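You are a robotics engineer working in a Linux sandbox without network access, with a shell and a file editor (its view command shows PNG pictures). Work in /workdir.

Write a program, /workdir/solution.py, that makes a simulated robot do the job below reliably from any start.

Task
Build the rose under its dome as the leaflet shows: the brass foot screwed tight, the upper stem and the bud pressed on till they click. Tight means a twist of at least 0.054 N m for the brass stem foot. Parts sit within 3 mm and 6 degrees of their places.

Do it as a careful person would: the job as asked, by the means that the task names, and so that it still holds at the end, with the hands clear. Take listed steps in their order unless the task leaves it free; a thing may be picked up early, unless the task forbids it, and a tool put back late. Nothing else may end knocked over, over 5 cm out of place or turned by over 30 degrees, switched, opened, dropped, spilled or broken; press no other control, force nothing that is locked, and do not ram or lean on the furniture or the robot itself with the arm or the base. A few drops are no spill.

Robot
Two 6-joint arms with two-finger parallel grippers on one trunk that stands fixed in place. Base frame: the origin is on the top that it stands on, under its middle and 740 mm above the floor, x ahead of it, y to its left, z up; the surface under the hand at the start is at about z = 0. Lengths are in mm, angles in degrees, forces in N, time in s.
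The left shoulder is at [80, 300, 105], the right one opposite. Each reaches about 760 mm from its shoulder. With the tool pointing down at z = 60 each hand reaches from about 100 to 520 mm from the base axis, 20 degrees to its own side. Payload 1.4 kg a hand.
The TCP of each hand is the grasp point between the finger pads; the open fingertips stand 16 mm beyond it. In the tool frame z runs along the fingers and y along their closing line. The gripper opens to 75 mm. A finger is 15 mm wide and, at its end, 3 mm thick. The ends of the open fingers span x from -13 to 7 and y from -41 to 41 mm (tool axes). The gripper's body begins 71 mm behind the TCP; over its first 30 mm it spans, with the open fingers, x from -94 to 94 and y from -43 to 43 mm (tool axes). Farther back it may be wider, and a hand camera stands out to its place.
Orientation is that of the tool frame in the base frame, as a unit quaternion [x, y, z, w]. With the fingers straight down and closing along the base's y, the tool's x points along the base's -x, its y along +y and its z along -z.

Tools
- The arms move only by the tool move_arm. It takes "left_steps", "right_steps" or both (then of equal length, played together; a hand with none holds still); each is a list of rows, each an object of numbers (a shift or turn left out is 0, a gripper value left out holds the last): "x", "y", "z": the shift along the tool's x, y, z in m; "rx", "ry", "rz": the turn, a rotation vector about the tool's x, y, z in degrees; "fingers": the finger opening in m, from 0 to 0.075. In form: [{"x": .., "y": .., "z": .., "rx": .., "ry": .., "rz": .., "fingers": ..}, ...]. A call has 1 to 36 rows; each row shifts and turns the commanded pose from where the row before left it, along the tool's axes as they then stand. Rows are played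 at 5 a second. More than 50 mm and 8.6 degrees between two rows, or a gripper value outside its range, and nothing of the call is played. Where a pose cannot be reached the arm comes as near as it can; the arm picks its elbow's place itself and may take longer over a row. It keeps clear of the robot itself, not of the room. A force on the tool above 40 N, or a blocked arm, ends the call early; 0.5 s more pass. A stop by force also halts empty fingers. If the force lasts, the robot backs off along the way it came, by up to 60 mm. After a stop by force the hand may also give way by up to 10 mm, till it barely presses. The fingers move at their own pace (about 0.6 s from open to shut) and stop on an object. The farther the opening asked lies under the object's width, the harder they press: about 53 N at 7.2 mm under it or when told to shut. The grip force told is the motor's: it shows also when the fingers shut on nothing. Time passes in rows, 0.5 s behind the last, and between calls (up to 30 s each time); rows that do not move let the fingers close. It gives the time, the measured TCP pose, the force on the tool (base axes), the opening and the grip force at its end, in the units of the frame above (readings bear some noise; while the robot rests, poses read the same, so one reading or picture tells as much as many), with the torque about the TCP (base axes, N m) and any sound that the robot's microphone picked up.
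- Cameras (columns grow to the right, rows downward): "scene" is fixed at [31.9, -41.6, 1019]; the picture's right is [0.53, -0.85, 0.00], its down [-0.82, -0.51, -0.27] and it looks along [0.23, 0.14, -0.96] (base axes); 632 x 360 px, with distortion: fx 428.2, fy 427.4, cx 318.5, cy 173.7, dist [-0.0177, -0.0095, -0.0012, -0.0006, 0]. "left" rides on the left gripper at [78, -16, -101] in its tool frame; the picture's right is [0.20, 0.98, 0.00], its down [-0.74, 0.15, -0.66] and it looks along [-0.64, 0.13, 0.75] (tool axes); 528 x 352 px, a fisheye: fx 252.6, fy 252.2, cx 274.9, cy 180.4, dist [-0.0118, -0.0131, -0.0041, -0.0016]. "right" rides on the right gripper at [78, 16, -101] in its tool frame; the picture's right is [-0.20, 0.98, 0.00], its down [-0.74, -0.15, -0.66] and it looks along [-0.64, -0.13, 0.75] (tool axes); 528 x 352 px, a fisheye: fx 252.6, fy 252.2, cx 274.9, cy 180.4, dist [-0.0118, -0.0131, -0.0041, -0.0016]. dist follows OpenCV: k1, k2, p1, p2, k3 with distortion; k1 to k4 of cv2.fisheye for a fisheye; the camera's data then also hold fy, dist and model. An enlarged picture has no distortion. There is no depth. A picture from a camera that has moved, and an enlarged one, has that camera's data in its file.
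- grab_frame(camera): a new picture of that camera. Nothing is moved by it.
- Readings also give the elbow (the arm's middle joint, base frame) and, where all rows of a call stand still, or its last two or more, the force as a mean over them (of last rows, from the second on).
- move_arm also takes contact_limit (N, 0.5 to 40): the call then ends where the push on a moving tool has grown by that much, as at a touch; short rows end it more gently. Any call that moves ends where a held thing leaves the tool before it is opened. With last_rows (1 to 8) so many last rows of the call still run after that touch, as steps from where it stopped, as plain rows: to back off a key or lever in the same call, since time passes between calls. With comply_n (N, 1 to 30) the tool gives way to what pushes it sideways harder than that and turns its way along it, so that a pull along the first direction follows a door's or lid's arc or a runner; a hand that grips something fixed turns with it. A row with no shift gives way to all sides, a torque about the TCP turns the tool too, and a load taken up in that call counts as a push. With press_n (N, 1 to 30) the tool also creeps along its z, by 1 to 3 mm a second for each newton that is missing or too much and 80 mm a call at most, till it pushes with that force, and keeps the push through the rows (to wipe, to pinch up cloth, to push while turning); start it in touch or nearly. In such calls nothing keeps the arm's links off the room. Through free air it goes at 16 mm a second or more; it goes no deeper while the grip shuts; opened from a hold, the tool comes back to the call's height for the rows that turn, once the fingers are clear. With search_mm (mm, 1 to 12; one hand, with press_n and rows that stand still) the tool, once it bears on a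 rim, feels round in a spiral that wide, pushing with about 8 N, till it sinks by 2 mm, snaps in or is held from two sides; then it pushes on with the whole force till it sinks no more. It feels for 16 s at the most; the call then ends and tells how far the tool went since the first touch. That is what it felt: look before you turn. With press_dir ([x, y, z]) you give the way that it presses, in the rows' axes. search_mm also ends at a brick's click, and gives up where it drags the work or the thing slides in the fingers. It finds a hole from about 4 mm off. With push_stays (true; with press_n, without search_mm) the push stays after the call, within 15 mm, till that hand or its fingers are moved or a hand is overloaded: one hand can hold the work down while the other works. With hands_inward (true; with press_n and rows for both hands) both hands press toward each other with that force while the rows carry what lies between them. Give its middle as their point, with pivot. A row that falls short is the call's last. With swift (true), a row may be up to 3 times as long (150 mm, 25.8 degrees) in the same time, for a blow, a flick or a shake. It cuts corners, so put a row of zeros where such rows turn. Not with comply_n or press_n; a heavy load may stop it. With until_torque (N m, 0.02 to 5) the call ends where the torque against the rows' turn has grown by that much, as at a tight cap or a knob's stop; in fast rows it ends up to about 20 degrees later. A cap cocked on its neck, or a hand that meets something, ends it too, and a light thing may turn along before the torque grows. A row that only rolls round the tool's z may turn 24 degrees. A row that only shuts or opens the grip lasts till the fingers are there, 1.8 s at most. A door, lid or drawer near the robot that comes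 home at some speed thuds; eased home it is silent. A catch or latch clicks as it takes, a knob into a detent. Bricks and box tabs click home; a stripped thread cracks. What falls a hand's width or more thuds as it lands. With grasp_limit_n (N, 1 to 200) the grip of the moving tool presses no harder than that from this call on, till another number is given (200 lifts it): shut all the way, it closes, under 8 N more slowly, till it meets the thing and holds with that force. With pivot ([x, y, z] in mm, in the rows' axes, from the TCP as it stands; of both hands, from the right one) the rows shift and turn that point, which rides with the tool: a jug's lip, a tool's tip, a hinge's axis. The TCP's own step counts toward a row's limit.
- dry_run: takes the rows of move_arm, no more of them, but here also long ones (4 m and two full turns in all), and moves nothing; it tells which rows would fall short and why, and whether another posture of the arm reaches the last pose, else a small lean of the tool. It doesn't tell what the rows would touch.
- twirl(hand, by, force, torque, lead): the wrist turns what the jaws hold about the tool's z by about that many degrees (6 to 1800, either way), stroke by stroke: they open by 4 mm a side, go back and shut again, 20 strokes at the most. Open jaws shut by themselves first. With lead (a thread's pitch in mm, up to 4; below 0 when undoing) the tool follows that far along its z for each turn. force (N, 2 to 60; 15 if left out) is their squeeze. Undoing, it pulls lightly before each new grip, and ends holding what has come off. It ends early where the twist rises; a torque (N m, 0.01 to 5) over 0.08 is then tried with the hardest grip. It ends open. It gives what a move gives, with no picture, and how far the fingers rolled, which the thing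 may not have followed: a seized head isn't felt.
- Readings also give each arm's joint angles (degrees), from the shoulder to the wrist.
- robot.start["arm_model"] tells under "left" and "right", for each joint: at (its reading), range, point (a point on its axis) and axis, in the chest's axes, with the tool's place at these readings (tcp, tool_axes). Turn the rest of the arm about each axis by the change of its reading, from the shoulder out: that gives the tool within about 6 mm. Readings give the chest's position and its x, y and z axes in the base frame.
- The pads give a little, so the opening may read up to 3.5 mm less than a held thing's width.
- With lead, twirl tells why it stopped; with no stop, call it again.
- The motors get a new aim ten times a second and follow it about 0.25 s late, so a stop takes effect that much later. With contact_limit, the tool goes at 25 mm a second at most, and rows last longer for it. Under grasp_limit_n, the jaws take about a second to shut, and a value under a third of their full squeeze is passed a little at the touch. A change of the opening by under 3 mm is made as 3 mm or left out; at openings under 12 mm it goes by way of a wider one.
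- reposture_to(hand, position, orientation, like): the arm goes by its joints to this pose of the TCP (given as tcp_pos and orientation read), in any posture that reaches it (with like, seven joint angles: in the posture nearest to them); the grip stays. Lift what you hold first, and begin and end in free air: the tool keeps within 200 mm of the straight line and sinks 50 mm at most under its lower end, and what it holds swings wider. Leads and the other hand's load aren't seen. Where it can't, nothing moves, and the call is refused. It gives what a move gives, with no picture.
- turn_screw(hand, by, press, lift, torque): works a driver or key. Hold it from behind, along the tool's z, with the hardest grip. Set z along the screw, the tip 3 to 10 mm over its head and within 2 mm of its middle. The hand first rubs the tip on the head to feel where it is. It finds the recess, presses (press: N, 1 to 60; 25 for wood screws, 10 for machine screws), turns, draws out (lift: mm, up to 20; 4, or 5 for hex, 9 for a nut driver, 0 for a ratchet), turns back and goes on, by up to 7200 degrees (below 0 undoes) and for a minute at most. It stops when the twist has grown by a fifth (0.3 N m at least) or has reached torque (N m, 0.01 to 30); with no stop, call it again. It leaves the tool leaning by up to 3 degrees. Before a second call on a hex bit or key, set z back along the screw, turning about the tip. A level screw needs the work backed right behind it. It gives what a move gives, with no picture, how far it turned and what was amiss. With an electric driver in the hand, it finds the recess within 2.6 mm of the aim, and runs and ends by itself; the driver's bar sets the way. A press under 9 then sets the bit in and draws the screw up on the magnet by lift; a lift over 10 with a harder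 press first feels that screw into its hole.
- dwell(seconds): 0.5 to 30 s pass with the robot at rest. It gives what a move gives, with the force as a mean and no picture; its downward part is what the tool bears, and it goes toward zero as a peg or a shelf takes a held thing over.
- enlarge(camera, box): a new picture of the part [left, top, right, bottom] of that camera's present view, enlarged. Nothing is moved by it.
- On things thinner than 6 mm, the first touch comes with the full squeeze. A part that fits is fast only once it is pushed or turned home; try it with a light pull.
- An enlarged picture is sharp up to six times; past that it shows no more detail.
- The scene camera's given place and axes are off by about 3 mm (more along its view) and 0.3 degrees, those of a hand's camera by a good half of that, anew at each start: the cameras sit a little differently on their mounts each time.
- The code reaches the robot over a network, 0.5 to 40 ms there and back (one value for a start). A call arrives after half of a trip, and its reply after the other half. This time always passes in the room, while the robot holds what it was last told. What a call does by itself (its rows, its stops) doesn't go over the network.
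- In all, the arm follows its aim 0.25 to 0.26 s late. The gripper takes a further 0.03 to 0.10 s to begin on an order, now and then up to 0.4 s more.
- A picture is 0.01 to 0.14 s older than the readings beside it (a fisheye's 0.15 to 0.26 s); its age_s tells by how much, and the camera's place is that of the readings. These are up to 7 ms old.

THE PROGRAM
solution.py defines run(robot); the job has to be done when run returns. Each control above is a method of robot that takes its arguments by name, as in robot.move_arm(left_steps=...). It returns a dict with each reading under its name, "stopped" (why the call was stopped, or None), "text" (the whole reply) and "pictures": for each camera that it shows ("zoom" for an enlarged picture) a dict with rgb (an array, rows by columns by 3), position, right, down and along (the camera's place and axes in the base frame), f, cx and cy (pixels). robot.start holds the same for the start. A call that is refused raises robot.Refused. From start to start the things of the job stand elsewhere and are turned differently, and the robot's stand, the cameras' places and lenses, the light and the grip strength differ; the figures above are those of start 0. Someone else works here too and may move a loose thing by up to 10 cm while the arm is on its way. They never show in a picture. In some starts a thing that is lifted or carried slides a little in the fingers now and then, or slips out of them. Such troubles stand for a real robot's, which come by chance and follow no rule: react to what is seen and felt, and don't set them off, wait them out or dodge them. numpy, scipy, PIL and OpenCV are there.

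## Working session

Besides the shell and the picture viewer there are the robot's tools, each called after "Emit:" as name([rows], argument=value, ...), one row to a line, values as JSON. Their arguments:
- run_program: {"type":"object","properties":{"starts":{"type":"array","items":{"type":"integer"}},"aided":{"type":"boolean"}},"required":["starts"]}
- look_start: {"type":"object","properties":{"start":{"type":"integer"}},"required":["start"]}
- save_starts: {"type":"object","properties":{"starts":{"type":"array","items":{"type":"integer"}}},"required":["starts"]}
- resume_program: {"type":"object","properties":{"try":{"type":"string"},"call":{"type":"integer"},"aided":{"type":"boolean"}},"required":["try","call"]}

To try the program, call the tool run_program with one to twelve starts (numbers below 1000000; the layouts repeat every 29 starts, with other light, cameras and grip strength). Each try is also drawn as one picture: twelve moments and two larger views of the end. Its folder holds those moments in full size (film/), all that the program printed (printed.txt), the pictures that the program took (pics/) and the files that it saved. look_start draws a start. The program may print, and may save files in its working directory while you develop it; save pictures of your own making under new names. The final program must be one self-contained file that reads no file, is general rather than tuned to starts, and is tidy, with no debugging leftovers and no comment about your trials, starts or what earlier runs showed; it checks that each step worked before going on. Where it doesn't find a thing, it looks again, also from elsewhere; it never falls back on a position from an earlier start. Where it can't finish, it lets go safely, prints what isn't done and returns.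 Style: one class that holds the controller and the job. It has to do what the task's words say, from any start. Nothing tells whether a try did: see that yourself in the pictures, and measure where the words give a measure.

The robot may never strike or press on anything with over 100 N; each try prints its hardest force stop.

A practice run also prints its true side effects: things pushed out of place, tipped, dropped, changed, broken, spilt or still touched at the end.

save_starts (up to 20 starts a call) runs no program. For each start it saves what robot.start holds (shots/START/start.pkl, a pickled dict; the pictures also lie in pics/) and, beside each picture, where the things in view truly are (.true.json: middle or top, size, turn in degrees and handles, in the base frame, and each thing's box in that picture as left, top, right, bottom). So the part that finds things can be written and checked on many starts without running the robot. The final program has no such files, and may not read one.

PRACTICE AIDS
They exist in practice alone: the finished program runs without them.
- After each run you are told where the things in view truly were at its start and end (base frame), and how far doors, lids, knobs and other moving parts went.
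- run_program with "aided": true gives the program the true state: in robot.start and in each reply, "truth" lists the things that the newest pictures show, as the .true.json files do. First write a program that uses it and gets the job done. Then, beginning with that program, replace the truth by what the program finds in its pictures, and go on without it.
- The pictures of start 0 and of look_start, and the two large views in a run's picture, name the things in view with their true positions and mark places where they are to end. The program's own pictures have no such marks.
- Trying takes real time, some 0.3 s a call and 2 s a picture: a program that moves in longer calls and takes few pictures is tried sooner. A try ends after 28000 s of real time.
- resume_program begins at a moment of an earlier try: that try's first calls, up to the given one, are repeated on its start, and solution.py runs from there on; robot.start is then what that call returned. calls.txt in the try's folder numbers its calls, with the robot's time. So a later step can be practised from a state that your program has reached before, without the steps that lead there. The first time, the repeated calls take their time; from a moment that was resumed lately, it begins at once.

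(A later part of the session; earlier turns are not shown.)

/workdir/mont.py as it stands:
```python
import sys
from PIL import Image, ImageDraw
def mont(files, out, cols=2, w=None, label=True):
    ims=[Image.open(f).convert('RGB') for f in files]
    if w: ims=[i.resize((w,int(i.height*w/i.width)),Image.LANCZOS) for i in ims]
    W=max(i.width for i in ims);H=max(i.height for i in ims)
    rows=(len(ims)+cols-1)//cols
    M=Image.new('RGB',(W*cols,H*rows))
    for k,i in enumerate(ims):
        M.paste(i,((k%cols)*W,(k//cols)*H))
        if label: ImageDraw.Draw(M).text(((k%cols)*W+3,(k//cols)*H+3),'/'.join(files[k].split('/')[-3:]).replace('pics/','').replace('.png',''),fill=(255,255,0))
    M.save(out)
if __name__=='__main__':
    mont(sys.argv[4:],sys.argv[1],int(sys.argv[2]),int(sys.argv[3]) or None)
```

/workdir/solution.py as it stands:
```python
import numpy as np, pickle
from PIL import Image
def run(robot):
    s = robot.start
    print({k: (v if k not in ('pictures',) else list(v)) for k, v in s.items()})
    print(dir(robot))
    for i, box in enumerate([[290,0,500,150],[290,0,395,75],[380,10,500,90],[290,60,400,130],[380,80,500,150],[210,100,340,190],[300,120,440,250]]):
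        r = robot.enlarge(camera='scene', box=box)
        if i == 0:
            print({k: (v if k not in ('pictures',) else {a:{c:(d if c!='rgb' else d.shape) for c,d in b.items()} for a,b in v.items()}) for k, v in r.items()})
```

View /workdir/tmp/a.png

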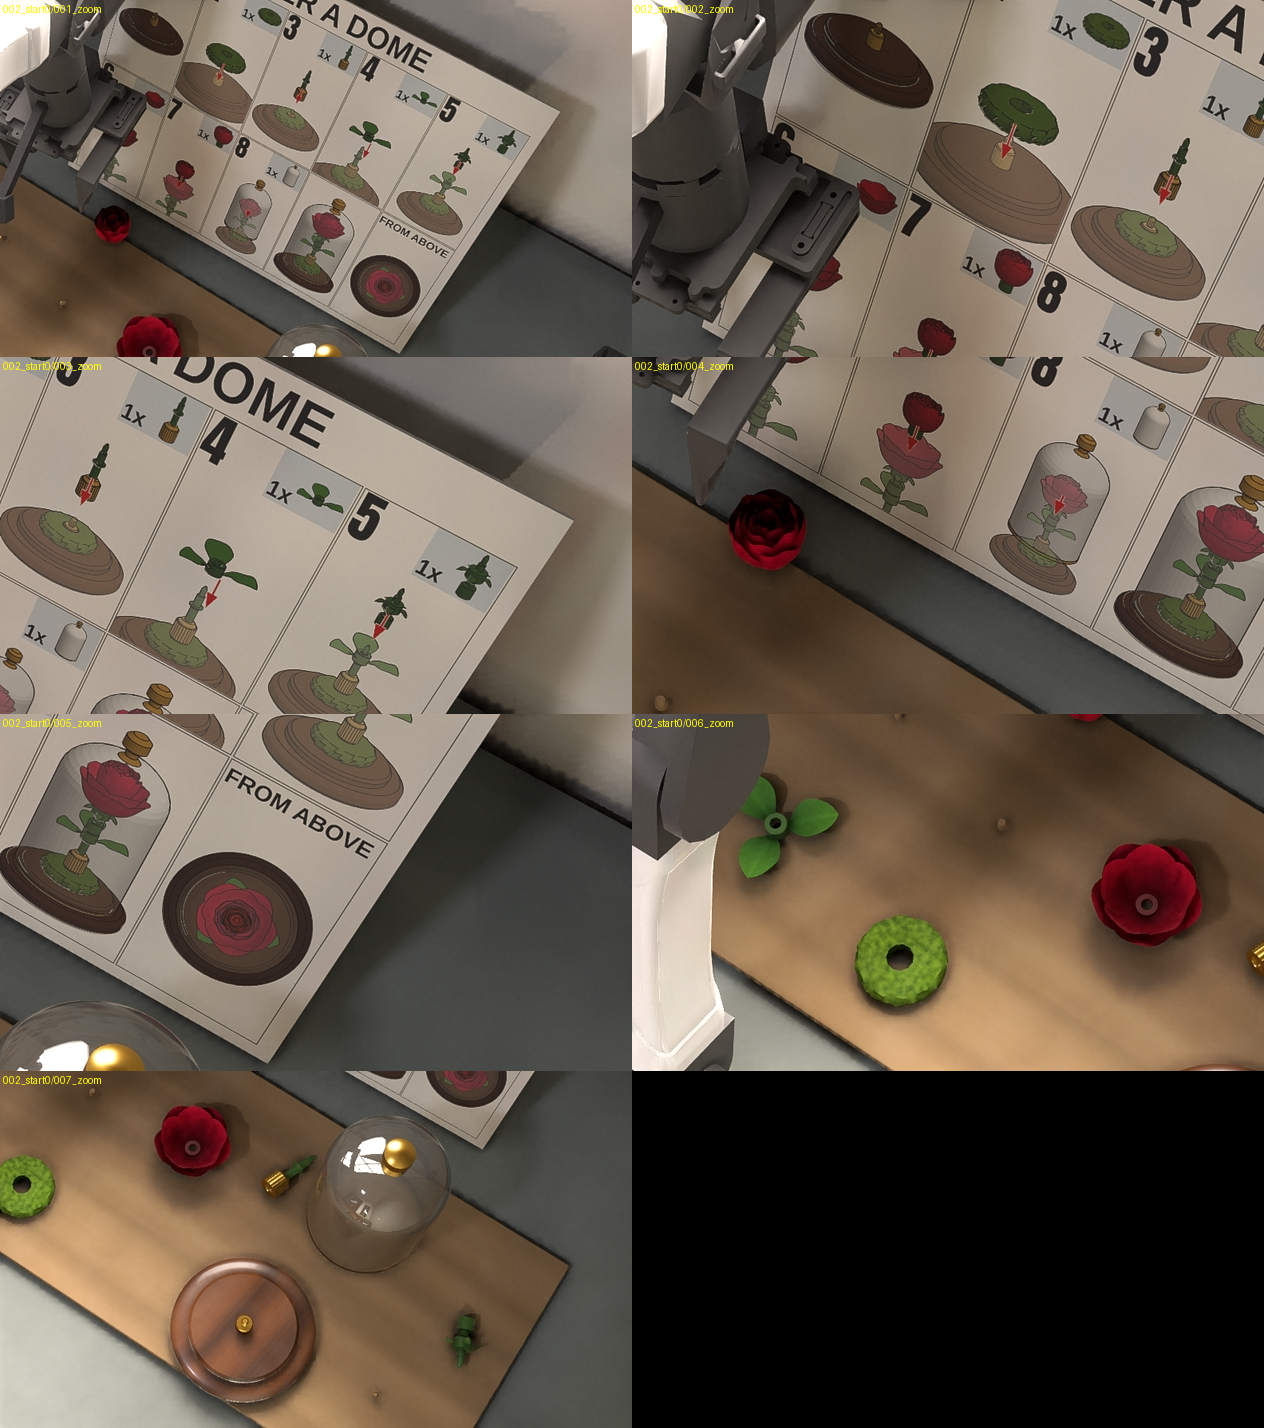

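```bash
cd /workdir && python3 - <<'EOF'
import json
for s in range(15):
    t=json.load(open(f'shots/{s}/pics/000_scene.true.json'))['things']
    print('start',s)
    for o in t:
        if 'kraft' in o['name']: continue
        print('   ',o['name'].ljust(20),o['centre'],o['size'],o['yaw'],o['tilt'],o['foot_top_z'], {k:v for k,v in o.items() if k not in ('name','centre','size','yaw','tilt','foot_top_z','box')} or '')
EOF
python3 mont.py tmp/a.png 3 0 $(for i in 0 1 2 3 4 5 6 7 8 9 10 11 12 13 14; do echo shots/$i/pics/000_scene.png; done)
```

```text
start 0
    round plinth         [214.0, 5.0, 32.0] [126.0, 126.0, 45.0] -9.0 0 [9.0, 54.0] 
    moss ring            [219.0, 240.0, 15.0] [57.0, 57.0, 12.0] -91.0 0 [9.0, 21.0] 
    leaf trio            [254.0, 365.0, 16.0] [64.0, 70.0, 14.0] 70.0 0 [9.0, 23.0] 
    petal cup            [332.0, 130.0, 23.0] [58.0, 56.0, 27.0] -9.0 0 [9.0, 36.0] 
    clear dome           [360.0, -33.0, 100.0] [105.0, 105.0, 181.0] -91.0 0 [9.0, 190.0] 
    brass stem foot      [359.0, 42.0, 16.0] [19.0, 19.0, 56.0] -19.0 99 [3.0, 30.0] 
    upper stem           [305.0, -162.0, 18.0] [17.0, 17.0, 44.0] 19.0 86 [8.0, 28.0] 
    inner bud            [426.0, 236.0, 29.0] [37.0, 37.0, 41.0] 8.0 0 [9.0, 50.0] 
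    rose dome leaflet    [571.0, 118.0, 133.0] [420.0, 193.0, 265.0] -90.0 0 [0.0, 265.0] 
    rose dome board      [291.0, 103.0, 9.0] [620.0, 270.0, 18.0] -91.0 0 [0.0, 18.0] 
start 1
    round plinth         [310.0, -64.0, 32.0] [126.0, 126.0, 45.0] -93.0 0 [9.0, 54.0] 
    moss ring            [302.0, 46.0, 15.0] [57.0, 57.0, 12.0] 77.0 0 [9.0, 21.0] 
    leaf trio            [275.0, 237.0, 16.0] [64.0, 70.0, 14.0] 135.0 0 [9.0, 23.0] 
    petal cup            [403.0, 82.0, 23.0] [58.0, 56.0, 27.0] 143.0 3 [8.0, 38.0] 
    clear dome           [405.0, -204.0, 100.0] [105.0, 105.0, 181.0] -93.0 0 [9.0, 190.0] 
    brass stem foot      [268.0, -148.0, 16.0] [19.0, 19.0, 56.0] 163.0 99 [3.0, 30.0] 
    upper stem           [171.0, -264.0, 8.0] [17.0, 17.0, 44.0] -102.0 86 [-5.0, 22.0] 
    inner bud            [377.0, 316.0, 20.0] [37.0, 37.0, 41.0] -95.0 0 [0.0, 41.0] 
    rose dome board      [340.0, -66.0, 9.0] [620.0, 270.0, 18.0] -93.0 0 [0.0, 18.0] 
    rose dome leaflet    [610.0, 3.0, 133.0] [420.0, 193.0, 265.0] -89.0 0 [0.0, 265.0] 
start 2
    round plinth         [290.0, 72.0, 32.0] [126.0, 126.0, 45.0] 90.0 0 [9.0, 54.0] 
    moss ring            [317.0, 198.0, 15.0] [57.0, 57.0, 12.0] 24.0 0 [9.0, 21.0] 
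    leaf trio            [342.0, 292.0, 16.0] [64.0, 70.0, 14.0] -113.0 0 [9.0, 23.0] 
    petal cup            [411.0, 194.0, 23.0] [58.0, 56.0, 27.0] -121.0 0 [9.0, 36.0] 
    clear dome           [413.0, -80.0, 100.0] [105.0, 105.0, 181.0] -89.0 0 [9.0, 190.0] 
    inner bud            [291.0, 427.0, 20.0] [37.0, 37.0, 41.0] 55.0 0 [0.0, 41.0] 
    rose dome board      [340.0, 55.0, 9.0] [620.0, 270.0, 18.0] -89.0 0 [0.0, 18.0] 
    rose dome leaflet    [628.0, 102.0, 133.0] [420.0, 193.0, 265.0] -90.0 0 [0.0, 265.0] 
start 3
    round plinth         [274.0, 12.0, 32.0] [126.0, 126.0, 45.0] -87.0 0 [9.0, 54.0] 
    moss ring            [221.0, 144.0, 15.0] [57.0, 57.0, 12.0] -87.0 0 [9.0, 21.0] 
    leaf trio            [252.0, 292.0, 16.0] [64.0, 70.0, 14.0] 117.0 0 [9.0, 23.0] 
    petal cup            [305.0, 141.0, 23.0] [58.0, 56.0, 27.0] 29.0 0 [9.0, 36.0] 
    clear dome           [365.0, -128.0, 100.0] [105.0, 105.0, 181.0] -17.0 0 [9.0, 190.0] 
    brass stem foot      [376.0, -17.0, 16.0] [19.0, 19.0, 56.0] -25.0 99 [3.0, 30.0] 
    upper stem           [239.0, -234.0, 18.0] [17.0, 17.0, 44.0] -18.0 86 [8.0, 28.0] 
    inner bud            [407.0, 165.0, 29.0] [37.0, 37.0, 41.0] -147.0 0 [9.0, 50.0] 
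    rose dome board      [304.0, 14.0, 9.0] [620.0, 270.0, 18.0] -87.0 0 [0.0, 18.0] 
    rose dome leaflet    [570.0, 0.0, 133.0] [420.0, 193.0, 265.0] -90.0 0 [0.0, 265.0] 
start 4
    round plinth         [310.0, -50.0, 32.0] [126.0, 126.0, 45.0] -90.0 0 [9.0, 54.0] 
    moss ring            [265.0, 85.0, 15.0] [57.0, 57.0, 12.0] -90.0 0 [9.0, 21.0] 
    leaf trio            [304.0, 196.0, 16.0] [64.0, 70.0, 14.0] -71.0 0 [9.0, 23.0] 
    petal cup            [397.0, 73.0, 23.0] [58.0, 56.0, 27.0] -45.0 2 [8.0, 37.0] 
    clear dome           [412.0, -185.0, 100.0] [105.0, 105.0, 181.0] -90.0 0 [9.0, 190.0] 
    brass stem foot      [291.0, -136.0, 16.0] [19.0, 19.0, 56.0] 97.0 99 [3.0, 30.0] 
    upper stem           [180.0, -62.0, 8.0] [17.0, 17.0, 44.0] -160.0 86 [-4.0, 20.0] 
    inner bud            [474.0, 150.0, 29.0] [37.0, 37.0, 41.0] 80.0 0 [9.0, 50.0] 
    rose dome leaflet    [597.0, -123.0, 133.0] [420.0, 193.0, 265.0] -92.0 0 [0.0, 265.0] 
    rose dome board      [340.0, -50.0, 9.0] [620.0, 270.0, 18.0] -90.0 0 [0.0, 18.0] 
start 5
    round plinth         [295.0, -66.0, 32.0] [126.0, 126.0, 45.0] -87.0 0 [9.0, 54.0] 
    moss ring            [263.0, 60.0, 15.0] [57.0, 57.0, 12.0] -51.0 0 [9.0, 21.0] 
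    leaf trio            [256.0, 160.0, 16.0] [64.0, 70.0, 14.0] -67.0 0 [9.0, 23.0] 
    petal cup            [388.0, 85.0, 23.0] [58.0, 56.0, 27.0] -134.0 0 [9.0, 36.0] 
    clear dome           [402.0, -194.0, 100.0] [105.0, 105.0, 181.0] -88.0 0 [9.0, 190.0] 
    brass stem foot      [397.0, -87.0, 16.0] [19.0, 19.0, 56.0] 63.0 97 [0.0, 32.0] 
    upper stem           [177.0, 9.0, 10.0] [17.0, 17.0, 44.0] 135.0 115 [-9.0, 30.0] 
    inner bud            [350.0, 223.0, 29.0] [37.0, 37.0, 41.0] -33.0 0 [9.0, 50.0] 
    rose dome board      [324.0, -65.0, 9.0] [620.0, 270.0, 18.0] -87.0 0 [0.0, 18.0] 
    rose dome leaflet    [606.0, -45.0, 133.0] [420.0, 193.0, 265.0] -92.0 0 [0.0, 265.0] 
    wreath board         [475.0, 495.0, -250.0] [800.0, 360.0, 19.0] -90.0 0 [-260.0, -241.0] 
start 6
    round plinth         [262.0, -93.0, 32.0] [126.0, 126.0, 45.0] -180.0 0 [9.0, 54.0] 
    moss ring            [279.0, 51.0, 15.0] [57.0, 57.0, 12.0] 114.0 0 [9.0, 21.0] 
    leaf trio            [239.0, 285.0, 7.0] [64.0, 70.0, 14.0] 168.0 7 [-5.0, 20.0] 
    petal cup            [404.0, 99.0, 23.0] [58.0, 56.0, 27.0] 105.0 0 [9.0, 36.0] 
    clear dome           [402.0, -142.0, 100.0] [105.0, 105.0, 181.0] 168.0 0 [9.0, 190.0] 
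    brass stem foot      [294.0, -180.0, 16.0] [19.0, 19.0, 56.0] 27.0 99 [3.0, 30.0] 
    upper stem           [206.0, -233.0, 18.0] [17.0, 17.0, 44.0] 104.0 86 [8.0, 28.0] 
    inner bud            [196.0, 65.0, 29.0] [37.0, 37.0, 41.0] -87.0 0 [9.0, 50.0] 
    rose dome board      [326.0, -47.0, 9.0] [620.0, 270.0, 18.0] -92.0 0 [0.0, 18.0] 
    rose dome leaflet    [602.0, -44.0, 133.0] [420.0, 193.0, 265.0] -88.0 0 [0.0, 265.0] 
start 7
    round plinth         [310.0, -50.0, 32.0] [126.0, 126.0, 45.0] -90.0 0 [9.0, 54.0] 
    moss ring            [265.0, 85.0, 15.0] [57.0, 57.0, 12.0] -90.0 0 [9.0, 21.0] 
    leaf trio            [485.0, 159.0, 8.0] [64.0, 70.0, 14.0] -87.0 29 [-19.0, 36.0] 
    petal cup            [361.0, 61.0, 23.0] [58.0, 56.0, 27.0] -176.0 0 [9.0, 36.0] 
    clear dome           [345.0, -199.0, 100.0] [105.0, 105.0, 181.0] 18.0 0 [9.0, 190.0] 
    brass stem foot      [406.0, -16.0, 16.0] [19.0, 19.0, 56.0] -67.0 97 [0.0, 32.0] 
    upper stem           [177.0, -176.0, 8.0] [17.0, 17.0, 44.0] -65.0 86 [-4.0, 20.0] 
    inner bud            [381.0, 254.0, 29.0] [37.0, 37.0, 41.0] 97.0 0 [9.0, 50.0] 
    rose dome board      [340.0, -50.0, 9.0] [620.0, 270.0, 18.0] -90.0 0 [0.0, 18.0] 
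    rose dome leaflet    [621.0, -85.0, 133.0] [420.0, 193.0, 265.0] -90.0 0 [0.0, 265.0] 
start 8
    round plinth         [262.0, -2.0, 32.0] [126.0, 126.0, 45.0] -88.0 0 [9.0, 54.0] 
    moss ring            [214.0, 132.0, 15.0] [57.0, 57.0, 12.0] -88.0 0 [9.0, 21.0] 
    leaf trio            [331.0, 242.0, 17.0] [64.0, 70.0, 14.0] -23.0 5 [7.0, 28.0] 
    petal cup            [324.0, 135.0, 23.0] [58.0, 56.0, 27.0] -88.0 0 [9.0, 36.0] 
    clear dome           [357.0, -149.0, 100.0] [105.0, 105.0, 181.0] 44.0 0 [9.0, 190.0] 
    upper stem           [150.0, -213.0, 10.0] [17.0, 17.0, 44.0] 146.0 112 [-9.0, 29.0] 
    inner bud            [408.0, 156.0, 29.0] [37.0, 37.0, 41.0] -83.0 0 [9.0, 50.0] 
    rose dome leaflet    [568.0, -67.0, 133.0] [420.0, 193.0, 265.0] -90.0 0 [0.0, 265.0] 
    rose dome board      [292.0, -1.0, 9.0] [620.0, 270.0, 18.0] -88.0 0 [0.0, 18.0] 
start 9
    round plinth         [310.0, 50.0, 32.0] [126.0, 126.0, 45.0] -90.0 0 [9.0, 54.0] 
    moss ring            [269.0, 157.0, 15.0] [57.0, 57.0, 12.0] -178.0 0 [9.0, 21.0] 
    leaf trio            [240.0, 292.0, 16.0] [64.0, 70.0, 14.0] -165.0 0 [9.0, 23.0] 
    petal cup            [416.0, 207.0, 23.0] [58.0, 56.0, 27.0] 75.0 0 [9.0, 36.0] 
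    clear dome           [412.0, -85.0, 100.0] [105.0, 105.0, 181.0] -90.0 0 [9.0, 190.0] 
    brass stem foot      [292.0, -71.0, 16.0] [19.0, 19.0, 56.0] 132.0 97 [0.0, 32.0] 
    upper stem           [234.0, -138.0, 17.0] [17.0, 17.0, 44.0] -164.0 86 [5.0, 29.0] 
    inner bud            [334.0, 282.0, 29.0] [37.0, 37.0, 41.0] -89.0 0 [9.0, 50.0] 
    rose dome board      [340.0, 50.0, 9.0] [620.0, 270.0, 18.0] -90.0 0 [0.0, 18.0] 
    rose dome leaflet    [607.0, 55.0, 133.0] [420.0, 193.0, 265.0] -91.0 0 [0.0, 265.0] 
start 10
    round plinth         [295.0, 51.0, 32.0] [126.0, 126.0, 45.0] -88.0 0 [9.0, 54.0] 
    moss ring            [266.0, 206.0, 15.0] [57.0, 57.0, 12.0] 152.0 0 [9.0, 21.0] 
    leaf trio            [387.0, 440.0, 7.0] [64.0, 70.0, 14.0] 70.0 0 [0.0, 14.0] 
    petal cup            [384.0, 166.0, 23.0] [58.0, 56.0, 27.0] -171.0 0 [9.0, 36.0] 
    clear dome           [401.0, -81.0, 100.0] [105.0, 105.0, 181.0] -88.0 0 [9.0, 190.0] 
    brass stem foot      [308.0, -72.0, 16.0] [19.0, 19.0, 56.0] -141.0 99 [3.0, 30.0] 
    upper stem           [240.0, -197.0, 18.0] [17.0, 17.0, 44.0] 165.0 86 [8.0, 28.0] 
    inner bud            [290.0, 387.0, 20.0] [37.0, 37.0, 41.0] -93.0 0 [0.0, 41.0] 
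    rose dome board      [325.0, 52.0, 9.0] [620.0, 270.0, 18.0] -88.0 0 [0.0, 18.0] 
    rose dome leaflet    [594.0, 14.0, 133.0] [420.0, 193.0, 265.0] -91.0 0 [0.0, 265.0] 
start 11
    round plinth         [394.0, 18.0, 32.0] [126.0, 126.0, 45.0] -101.0 0 [9.0, 54.0] 
    moss ring            [278.0, 149.0, 15.0] [57.0, 57.0, 12.0] -97.0 0 [9.0, 21.0] 
    leaf trio            [383.0, 233.0, 16.0] [64.0, 70.0, 14.0] -7.0 0 [9.0, 23.0] 
    petal cup            [369.0, 154.0, 23.0] [58.0, 56.0, 27.0] -5.0 2 [8.0, 37.0] 
    clear dome           [391.0, -138.0, 100.0] [105.0, 105.0, 181.0] -97.0 0 [9.0, 190.0] 
    brass stem foot      [278.0, 16.0, 16.0] [19.0, 19.0, 56.0] -127.0 99 [3.0, 30.0] 
    upper stem           [192.0, -128.0, 18.0] [17.0, 17.0, 44.0] -25.0 86 [8.0, 28.0] 
    inner bud            [473.0, 179.0, 29.0] [37.0, 37.0, 41.0] 63.0 0 [9.0, 50.0] 
    rose dome board      [336.0, 5.0, 9.0] [620.0, 270.0, 18.0] -97.0 0 [0.0, 18.0] 
    rose dome leaflet    [620.0, 0.0, 133.0] [420.0, 193.0, 265.0] -90.0 0 [0.0, 265.0] 
start 12
    round plinth         [305.0, -32.0, 32.0] [126.0, 126.0, 45.0] -91.0 0 [9.0, 54.0] 
    moss ring            [262.0, 103.0, 15.0] [57.0, 57.0, 12.0] -91.0 0 [9.0, 21.0] 
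    leaf trio            [314.0, 212.0, 16.0] [64.0, 70.0, 14.0] -148.0 0 [9.0, 23.0] 
    petal cup            [372.0, 102.0, 23.0] [58.0, 56.0, 27.0] -91.0 0 [9.0, 36.0] 
    clear dome           [405.0, -169.0, 100.0] [105.0, 105.0, 181.0] -91.0 0 [9.0, 190.0] 
    brass stem foot      [417.0, -76.0, 16.0] [19.0, 19.0, 56.0] -16.0 97 [0.0, 32.0] 
    upper stem           [186.0, -215.0, 11.0] [17.0, 17.0, 44.0] 109.0 81 [-5.0, 26.0] 
    inner bud            [409.0, 340.0, 20.0] [37.0, 37.0, 41.0] 13.0 180 [0.0, 41.0] 
    rose dome board      [335.0, -33.0, 9.0] [620.0, 270.0, 18.0] -91.0 0 [0.0, 18.0] 
    rose dome leaflet    [613.0, -51.0, 133.0] [420.0, 193.0, 265.0] -94.0 0 [0.0, 265.0] 
start 13
    round plinth         [319.0, -140.0, 32.0] [126.0, 126.0, 45.0] -97.0 0 [9.0, 54.0] 
    moss ring            [264.0, -1.0, 15.0] [57.0, 57.0, 12.0] -93.0 0 [9.0, 21.0] 
    leaf trio            [356.0, 182.0, 9.0] [64.0, 70.0, 14.0] -87.0 6 [-3.0, 20.0] 
    petal cup            [401.0, -23.0, 23.0] [58.0, 56.0, 27.0] 81.0 0 [9.0, 36.0] 
    clear dome           [398.0, -287.0, 100.0] [105.0, 105.0, 181.0] -94.0 0 [9.0, 190.0] 
    brass stem foot      [314.0, -254.0, 16.0] [19.0, 19.0, 56.0] -90.0 99 [3.0, 30.0] 
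    upper stem           [221.0, -175.0, 18.0] [17.0, 17.0, 44.0] 107.0 86 [8.0, 28.0] 
    inner bud            [405.0, 91.0, 29.0] [37.0, 37.0, 41.0] -93.0 0 [9.0, 50.0] 
    rose dome board      [331.0, -140.0, 9.0] [620.0, 270.0, 18.0] -93.0 0 [0.0, 18.0] 
    rose dome leaflet    [626.0, -135.0, 133.0] [420.0, 193.0, 265.0] -90.0 0 [0.0, 265.0] 
    wreath board         [475.0, 395.0, -250.0] [800.0, 360.0, 19.0] -90.0 0 [-260.0, -241.0] 
start 14
    round plinth         [260.0, 50.0, 32.0] [126.0, 126.0, 45.0] -90.0 0 [9.0, 54.0] 
    moss ring            [215.0, 185.0, 15.0] [57.0, 57.0, 12.0] -90.0 0 [9.0, 21.0] 
    leaf trio            [271.0, 288.0, 16.0] [64.0, 70.0, 14.0] 64.0 0 [9.0, 23.0] 
    petal cup            [290.0, 167.0, 23.0] [58.0, 56.0, 27.0] 83.0 0 [9.0, 36.0] 
    clear dome           [362.0, -85.0, 100.0] [105.0, 105.0, 181.0] -90.0 0 [9.0, 190.0] 
    brass stem foot      [286.0, -95.0, 16.0] [19.0, 19.0, 56.0] 126.0 97 [0.0, 32.0] 
    upper stem           [274.0, -175.0, 17.0] [17.0, 17.0, 44.0] 112.0 86 [5.0, 29.0] 
    inner bud            [357.0, 348.0, 29.0] [37.0, 37.0, 41.0] -149.0 0 [9.0, 50.0] 
    rose dome board      [290.0, 50.0, 9.0] [620.0, 270.0, 18.0] -90.0 0 [0.0, 18.0] 
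    rose dome leaflet    [571.0, 51.0, 133.0] [420.0, 193.0, 265.0] -91.0 0 [0.0, 265.0] 
```

View /workdir/tmp/a.png

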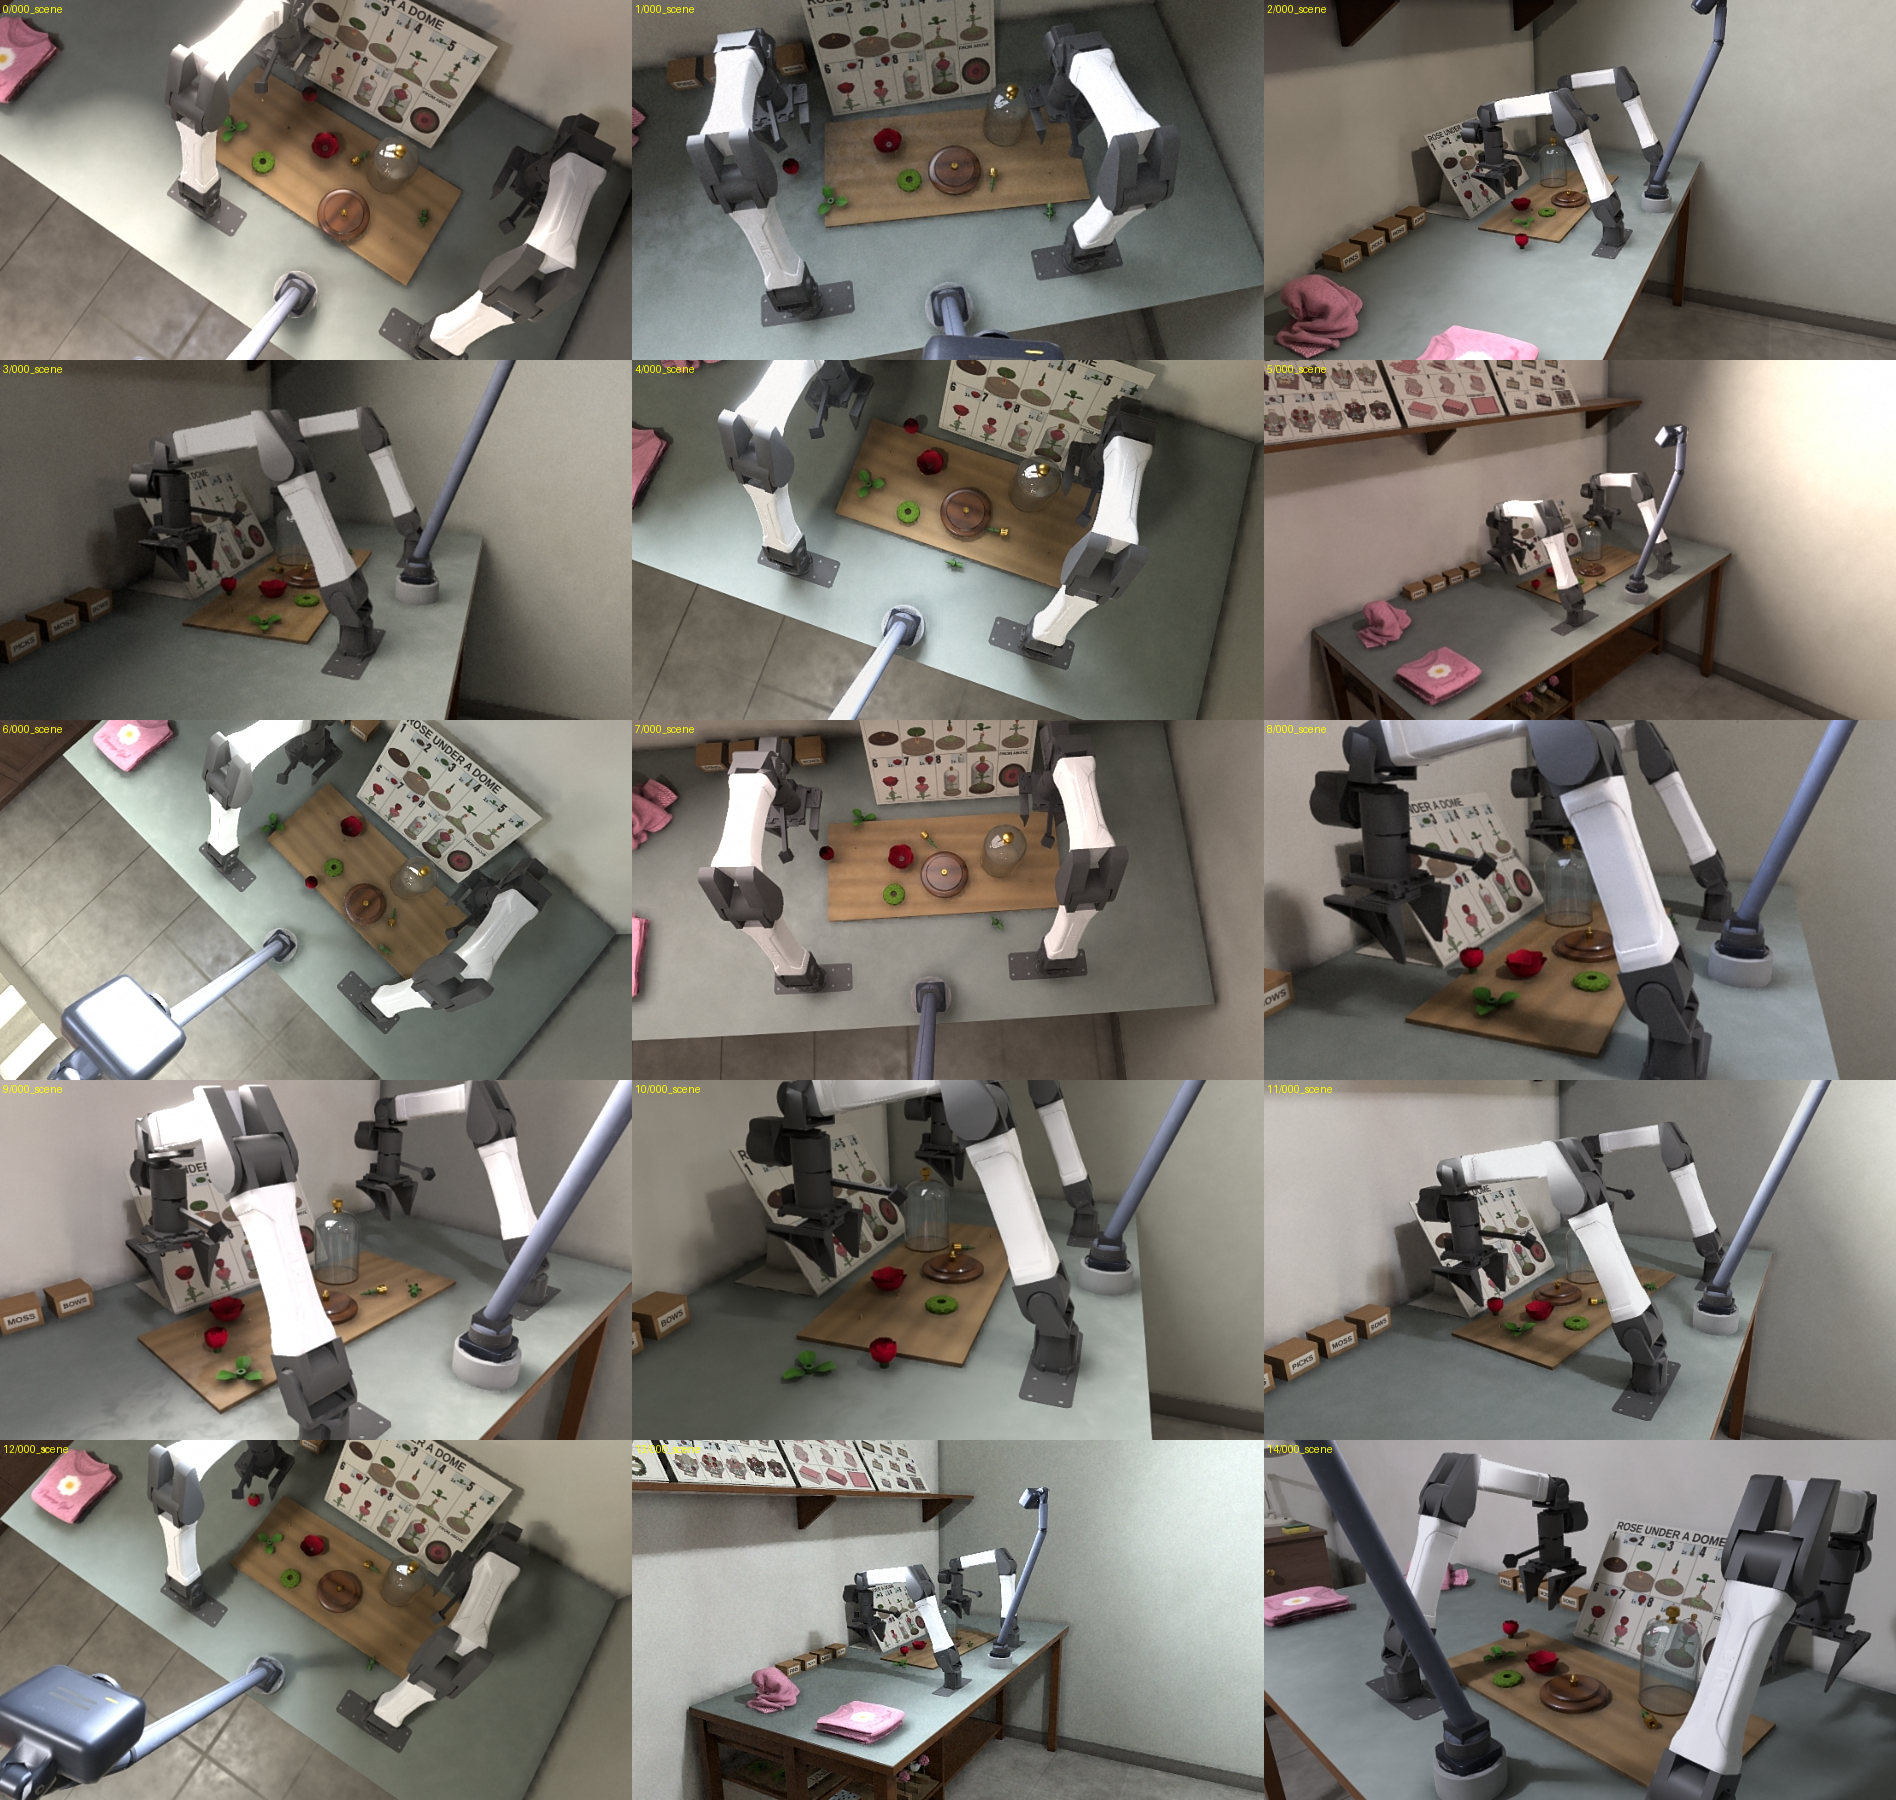

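```bash
cd /workdir
cat > base.py <<'EOF'
import numpy as np, pickle, time, os
from scipy.spatial.transform import Rotation as Rot
np.set_printoptions(precision=2, suppress=True, linewidth=200)
def T_(R, p):
    T = np.eye(4); T[:3,:3] = R; T[:3,3] = p; return T
def rv(v): return Rot.from_rotvec(np.radians(v)).as_matrix()
def lg(R): return np.degrees(Rot.from_matrix(R).as_rotvec())
DOWN = np.diag([-1.,1,-1])
def orient(yaw=0, pitch=0, roll=0):
    # pitch>0: fingers swing forward (away from camera side)
    return rv([0,0,yaw]) @ rv([0,-pitch,0]) @ DOWN @ rv([0,0,roll])
class Dev:
    def __init__(s, robot):
        s.r = robot; s.last = dict(robot.start); s.log = []
        s.cmd = {h: s.pose(h) for h in ('left','right')}
    def pose(s, h):
        return T_(Rot.from_quat(s.last[h+'_orientation']).as_matrix(), s.last[h+'_tcp_pos'])
    def call(s, name, **k):
        r = getattr(s.r, name)(**k)
        s.last.update(r)
        s.log.append((name, k, {a:b for a,b in r.items() if a!='pictures'}, {c:{a:b for a,b in p.items() if a!='rgb'} for c,p in r.get('pictures',{}).items()}, {h:s.cmd[h].copy() for h in s.cmd}))
        return r
    def rows(s, A, B, mm=40, deg=7, n=None):
        d = np.linalg.norm(B[:3,3]-A[:3,3]); w = lg(A[:3,:3].T@B[:3,:3])
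        n = n or int(max(1, np.ceil(d/mm), np.ceil(np.linalg.norm(w)/deg)))
        out=[]
        for i in range(n):
            R = A[:3,:3]@rv(w*i/n); t = R.T@(B[:3,3]-A[:3,3])/n/1000
            out.append(dict(x=t[0],y=t[1],z=t[2],rx=w[0]/n,ry=w[1]/n,rz=w[2]/n))
        return [{a:float(b) for a,b in r.items()} for r in out]
    def go(s, h, B, mm=40, deg=7, **k):
        rows = s.rows(s.cmd[h], B, mm, deg); s.cmd[h] = B.copy()
        while rows:
            r = s.call('move_arm', **{h+'_steps': rows[:36]}, **k); rows = rows[36:]
        return r
    def err(s, h, B=None):
        B = s.cmd[h] if B is None else B; P = s.pose(h)
        return P[:3,3]-B[:3,3], lg(P[:3,:3]@B[:3,:3].T)
    def save(s): pickle.dump((dict((a,b) for a,b in s.r.start.items() if a!='pictures'), s.log), open('log.pkl','wb'))
EOF
cat > exp.py <<'EOF'
def run(robot):
    d = Dev(robot); print(os.getcwd(), os.path.exists('/workdir/base.py'))
    t0=time.time()
    r = d.go('left', T_(orient(0), [350,280,230]))
    print(r['text']); print(list(r['pictures']), time.time()-t0)
    print(d.err('left'))
    for i in range(3):
        r = d.call('move_arm', left_steps=[{}]); print('still', d.err('left'), r['clock'], r['left_ft_force'], time.time()-t0)
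    for ax in range(3):
      for sg in (1,-1):
        for i in range(8):
            B = d.cmd['left'].copy(); B[ax,3]+=sg*1.0
            r = d.go('left', B); print(ax, sg, d.pose('left')[:3,3], *d.err('left'), r['left_joint angles'], r['left_ft_force'])
    print(time.time()-t0)
    r = d.call('dry_run', left_steps=[{'z':-0.5}]); print(r)
    r = d.call('grab_frame', camera='left'); print(r['text'], r.keys())
    r = d.call('dwell', seconds=1); print(r['text'])
    d.save()
EOF
cat base.py exp.py > solution.py
```

```text
(no output)
```

Emit:
run_program(starts=[0])

```text
start 0: the program ran to its end; ended at 39 s after 55 calls; force stops 0; side effects: none; picture: runs/003_start0/film.png
truly, at the start (base frame, mm): round plinth middle [214.0, 5.0, 32.0], turned -9.0 degrees; moss ring middle [219.0, 240.0, 15.0], turned -91.0 degrees; leaf trio middle [254.0, 365.0, 16.0], turned 70.0 degrees; petal cup middle [332.0, 130.0, 23.0], turned -9.0 degrees; clear dome middle [360.0, -33.0, 100.0], turned -91.0 degrees; brass stem foot middle [359.0, 42.0, 16.0], turned -19.0 degrees; upper stem middle [305.0, -162.0, 18.0], turned 19.0 degrees; inner bud middle [426.0, 236.0, 29.0], turned 8.0 degrees; rose dome leaflet middle [571.0, 118.0, 133.0], turned -90.0 degrees; rose dome board middle [291.0, 103.0, 9.0], turned -91.0 degrees; kraft stock box middle [638.0, 454.0, 23.0], turned -88.0 degrees; kraft stock box middle [638.0, 546.0, 23.0], turned -94.0 degrees; kraft stock box middle [638.0, 638.0, 23.0], turned -87.0 degrees
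truly, at the end (base frame, mm): round plinth middle [214.0, 5.0, 32.0], turned -9.0 degrees; moss ring middle [219.0, 240.0, 15.0], turned -91.0 degrees; leaf trio middle [254.0, 365.0, 16.0], turned 70.0 degrees; petal cup middle [332.0, 130.0, 23.0], turned -9.0 degrees; clear dome middle [360.0, -33.0, 100.0], turned -91.0 degrees; brass stem foot middle [359.0, 42.0, 16.0], turned -19.0 degrees; upper stem middle [305.0, -162.0, 18.0], turned 19.0 degrees; inner bud middle [426.0, 236.0, 29.0], turned 8.0 degrees; rose dome board middle [291.0, 103.0, 9.0], turned -91.0 degrees; rose dome leaflet middle [571.0, 118.0, 133.0], turned -90.0 degrees; kraft stock box middle [638.0, 454.0, 23.0], turned -88.0 degrees
11] [1.3, 21.9, 0.0, 70.9, 87.0, 89.1, 1.2] [4.8, 0.7, 0.6]
2 1 [382.8 288.9 157.1] [ 32.8   8.9 -79.9] [-0.92 -0.11 -0.11] [1.3, 21.9, 0.0, 71.0, 87.0, 89.1, 1.2] [4.5, 0.6, 1.0]
2 1 [382.8 288.8 157.2] [ 32.8   8.8 -80.8] [-0.92 -0.11 -0.11] [1.3, 21.9, 0.0, 71.0, 87.0, 89.1, 1.2] [3.8, 0.9, 1.1]
2 -1 [382.7 288.8 157.2] [ 32.7   8.8 -79.8] [-0.92 -0.11 -0.11] [1.3, 21.9, 0.0, 71.0, 87.0, 89.1, 1.2] [5.2, 1.0, 0.8]
2 -1 [382.9 288.8 157.2] [ 32.9   8.8 -78.8] [-0.92 -0.23 -0.11] [1.3, 21.9, 0.0, 71.0, 86.9, 89.1, 1.2] [5.6, 0.8, 1.3]
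2 -1 [382.9 288.7 157.2] [ 32.9   8.7 -77.8] [-0.92 -0.23 -0.11] [1.3, 21.9, 0.0, 71.0, 86.9, 89.1, 1.2] [6.1, 0.3, 2.7]
2 -1 [383.  288.7 157.1] [ 33.    8.7 -76.9] [-0.92 -0.23 -0.11] [1.3, 21.9, 0.0, 71.0, 86.9, 89.1, 1.3] [7.7, 0.0, 3.5]
2 -1 [383.  288.6 157.1] [ 33.    8.6 -75.9] [-0.92 -0.23 -0.11] [1.4, 21.8, 0.0, 71.0, 86.9, 89.1, 1.3] [6.7, 0.5, 2.9]
2 -1 [381.7 288.6 156.2] [ 31.7   8.6 -75.8] [-0.92  0.11 -0.11] [1.4, 21.8, 0.0, 71.4, 86.8, 89.1, 1.3] [7.2, 1.3, 2.7]
2 -1 [381.  288.8 155.2] [ 31.    8.8 -75.8] [-0.92  0.34 -0.11] [1.4, 21.8, 0.0, 71.6, 86.8, 89.1, 1.3] [8.2, 0.7, 4.0]
2 -1 [380.5 288.6 154.7] [ 30.5   8.6 -75.3] [-0.92  0.34 -0.11] [1.4, 21.8, 0.0, 71.8, 86.8, 89.1, 1.3] [6.6, 0.2, 3.6]
24.069587230682373
{'stopped': None, 'text': 'left hand would fall short: row 1 (row 1: joint 4 at its end (1 is at the shoulder); short by 494.0 mm and 0.0 degrees; no clear posture reaches the last pose from here)', 'left hand would fall short': 'row 1 (row 1: joint 4 at its end (1 is at the shoulder); short by 494.0 mm and 0.0 degrees; no clear posture reaches the last pose from here)', 'pictures': {}}
taken dict_keys(['stopped', 'text', 'taken', 'pictures'])
clock: 39.0
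left_tcp_pos: [380.4, 288.5, 154.7]
left_orientation: [0.001, 1.0, -0.008, -0.003]
left_ft_force: [6.9, 0.6, 3.6]
left_mean force: [7.18, 0.47, 3.1]
left_moment: [-0.06, 0.02, -0.08]
left_grip_width: 74.9
left_gripper_force: 0.0
left_joint angles: [1.4, 21.8, 0.0, 71.8, 86.8, 89.1, 1.3]
left_elbow: [178.1, 296.9, 350.1]
right_tcp_pos: [401.2, -293.0, 122.7]
right_orientation: [0.003, 1.0, 0.009, 0.0]
right_ft_force: [-0.5, 0.7, 0.6]
right_mean force: [-0.26, 0.0, 0.04]
right_moment: [-0.03, -0.01, 0.02]
right_grip_width: 74.9
right_gripper_force: 0.1
right_joint angles: [0.6, 25.6, 0.0, 73.7, 80.8, 89.0, 1.0]
right_elbow: [194.0, -299.1, 343.0]
chest position: [-0.4, -0.0, 105.0]
chest axes: [[1.0, 0.0, 0.0], [0.0, 1.0, 0.0], [0.0, 0.0, 1.0]]
```

```bash
cd /workdir && head -c 4500 runs/003_start0/printed.txt; ls runs/003_start0
```

```text
/workdir/runs/003_start0 True
clock: 0.9
left_tcp_pos: [382.6, 289.1, 151.0]
left_orientation: [0.0, 1.0, -0.009, -0.004]
left_ft_force: [0.2, 0.0, -3.1]
left_moment: [-0.05, -0.12, -0.03]
left_grip_width: 74.9
left_gripper_force: 0.0
left_joint angles: [1.3, 22.2, 0.0, 72.2, 86.1, 89.0, 1.2]
left_elbow: [179.9, 296.9, 348.9]
left hand out of reach, approached as far as the arm can: row 2 (row 2: joint 4 at its end (1 is at the shoulder); short by 11.0 mm and 0.0 degrees)
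right_tcp_pos: [401.2, -292.9, 122.7]
right_orientation: [0.003, 1.0, 0.009, 0.0]
right_ft_force: [-1.2, 0.7, -0.2]
right_moment: [-0.04, 0.02, 0.0]
right_grip_width: 74.9
right_gripper_force: 0.0
right_joint angles: [0.6, 25.6, 0.0, 73.7, 80.8, 89.0, 1.0]
right_elbow: [194.0, -299.1, 343.0]
left joints allow a turn about the tool's z of: [120.0, -120.0]
chest position: [-0.4, -0.0, 105.0]
chest axes: [[1.0, 0.0, 0.0], [0.0, 1.0, 0.0], [0.0, 0.0, 1.0]]
[] 0.6047282218933105
(array([ 32.6,   9.1, -79. ]), array([-1.03,  0.46,  0.  ]))
still (array([ 30.4,   8.8, -78.7]), array([-0.92,  1.03,  0.  ])) 1.7 [-0.5, 0.3, -2.8] 1.0185880661010742
still (array([ 30.5,   8.8, -78.6]), array([-0.92,  0.92,  0.  ])) 2.4 [-0.2, 1.3, -3.5] 1.4667081832885742
still (array([ 30.5,   8.7, -78.5]), array([-0.92,  0.92,  0.  ])) 3.1 [-1.2, 0.1, -3.4] 1.9250411987304688
0 1 [380.6 288.7 151.6] [ 29.6   8.7 -78.4] [-0.92  0.92  0.  ] [1.3, 22.2, 0.0, 72.1, 86.6, 89.0, 1.3] [-1.9, 1.0, -3.7]
0 1 [380.6 288.6 151.7] [ 28.6   8.6 -78.3] [-0.92  0.92  0.  ] [1.3, 22.2, 0.0, 72.1, 86.6, 89.0, 1.3] [-0.7, 0.6, -2.7]
0 1 [381.  288.7 152.8] [ 28.    8.7 -77.2] [-0.92  0.69  0.  ] [1.3, 22.2, 0.0, 71.8, 86.8, 89.0, 1.3] [-3.4, -0.2, -3.9]
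0 1 [381.7 288.7 153.4] [ 27.7   8.7 -76.6] [-0.92  0.57  0.  ] [1.3, 22.2, 0.0, 71.6, 86.8, 89.0, 1.3] [-4.4, 0.7, -3.3]
0 1 [381.8 288.7 153.4] [ 26.8   8.7 -76.6] [-0.92  0.57 -0.11] [1.3, 22.2, 0.0, 71.6, 86.8, 89.0, 1.3] [-2.6, 1.2, -4.1]
0 1 [382.8 288.5 155. ] [ 26.8   8.5 -75. ] [-1.03  0.23 -0.11] [1.3, 22.2, 0.0, 71.1, 86.9, 89.0, 1.3] [-4.2, 0.5, -4.2]
0 1 [383.7 288.7 155.7] [ 26.7   8.7 -74.3] [-1.03  0.11 -0.11] [1.4, 22.2, 0.0, 70.9, 86.9, 89.0, 1.3] [-4.6, 0.6, -3.9]
0 1 [384.2 288.4 156.7] [ 26.2   8.4 -73.3] [-1.03 -0.11 -0.11] [1.4, 22.3, 0.0, 70.6, 86.9, 89.0, 1.3] [-4.2, 1.6, -5.0]
0 -1 [384.3 288.4 156.8] [ 27.3   8.4 -73.2] [-1.03 -0.23 -0.11] [1.4, 22.2, 0.0, 70.6, 86.9, 89.0, 1.3] [-4.0, -0.4, -2.7]
0 -1 [384.3 288.3 156.8] [ 28.3   8.3 -73.2] [-1.03 -0.23 -0.11] [1.4, 22.2, 0.0, 70.6, 86.9, 89.0, 1.3] [-3.0, 0.0, -2.4]
0 -1 [384.2 288.3 156.9] [ 29.2   8.3 -73.1] [-1.03 -0.23 -0.11] [1.4, 22.2, 0.0, 70.6, 86.9, 89.0, 1.3] [-1.8, 1.7, -1.7]
0 -1 [384.2 288.3 157. ] [ 30.2   8.3 -73. ] [-1.03 -0.23 -0.11] [1.4, 22.2, 0.0, 70.7, 86.9, 89.0, 1.3] [1.7, 1.3, -0.2]
0 -1 [384.2 288.3 157. ] [ 31.2   8.3 -73. ] [-1.03 -0.34 -0.11] [1.4, 22.2, 0.0, 70.7, 86.9, 89.0, 1.3] [0.5, 0.9, -0.5]
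0 -1 [384.2 288.2 157. ] [ 32.2   8.2 -73. ] [-1.03 -0.34 -0.11] [1.4, 22.2, 0.0, 70.7, 86.9, 89.0, 1.3] [3.5, 1.4, 0.9]
0 -1 [384.2 288.2 157. ] [ 33.2   8.2 -73. ] [-1.03 -0.34 -0.11] [1.4, 22.1, 0.0, 70.7, 86.8, 89.0, 1.3] [5.6, 0.8, 1.3]
0 -1 [384.1 288.2 157. ] [ 34.1   8.2 -73. ] [-1.03 -0.34 -0.11] [1.4, 22.1, 0.0, 70.7, 86.8, 89.1, 1.3] [5.5, 0.1, 2.5]
1 1 [384.1 288.3 157. ] [ 34.1   7.3 -73. ] [-1.03 -0.34 -0.11] [1.4, 22.1, 0.0, 70.8, 86.8, 89.1, 1.3] [7.3, 0.2, 2.4]
1 1 [384.  288.6 157.1] [ 34.    6.6 -72.9] [-1.03 -0.34  0.  ] [1.3, 22.1, 0.0, 70.8, 86.8, 89.1, 1.3] [5.1, -0.2, 1.8]
1 1 [384.  289.1 156.8] [ 34.    6.1 -73.2] [-0.92 -0.34  0.  ] [1.2, 22.1, 0.0, 70.8, 86.8, 89.1, 1.3] [6.9, -0.6, 2.8]
1 1 [383.9 289.6 156.9] [ 33.9   5.6 -73.1] [-0.92 -0.34  0.11] [1.1, 22.1, 0.0, 70.8, 86.8, 89.1, 1.3] [4.4, 0.3, 1.1]
1 1 [383.8 290.2 156.9] [ 33.8   5.2 -73.1] [-0.92 -0.34  0.11] [1.1, 22.1, 0.0, 70.8, 86.8, 89.1, 1.3] [5.7, -1.0, 2.0]
1 1 [383.7 290.3 156.9] [ 33.7   4.3 -73.1] [-0.92 -0.34  0.23] [1.1, 22.1, 0.0, 70.8, 86.8, 89.1, 1.2] [5.9, 0.0, 1.9]
1 1 [383.7 290.4 156.9] [ 33.7   3.4 -73.1] [-0.92 -0.34  0.23] [1.1, 22.0, 0.0, 70.9, 86.8, 89.1, 1.2] [6.2, -0.7, 3.3]
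1 1 [383.7 291.2 156.8] [ 33.7   3.2 -73.2] [-0.92 -0.34  0.23] [0.9, 22.0, 0.0, 70.9, 86.8, 89.1, 1.2] [6.9, -0.4, 2.7]
1 -1 [383.7 291.2 156.8] [ 33.7   4.2 -73.2] [-0.92 -0.34  0.23] [0.9, 22.0, 0.0, 70.9, 86.8, 89.1, 1.2] [5.9, -0.2, 2.0]
1 -1 [383.6 291.2 156.8] [ 33.6   5.2 -73.2] [-0.92 -0.34  0.23] [0.9, 22.0, 0.0, 70.9, 86.8, 89.1, 1.2] [6.2, -1.0, 1calls.txt
film
film.png
log.pkl
pics
printed.txt
solution.py
```

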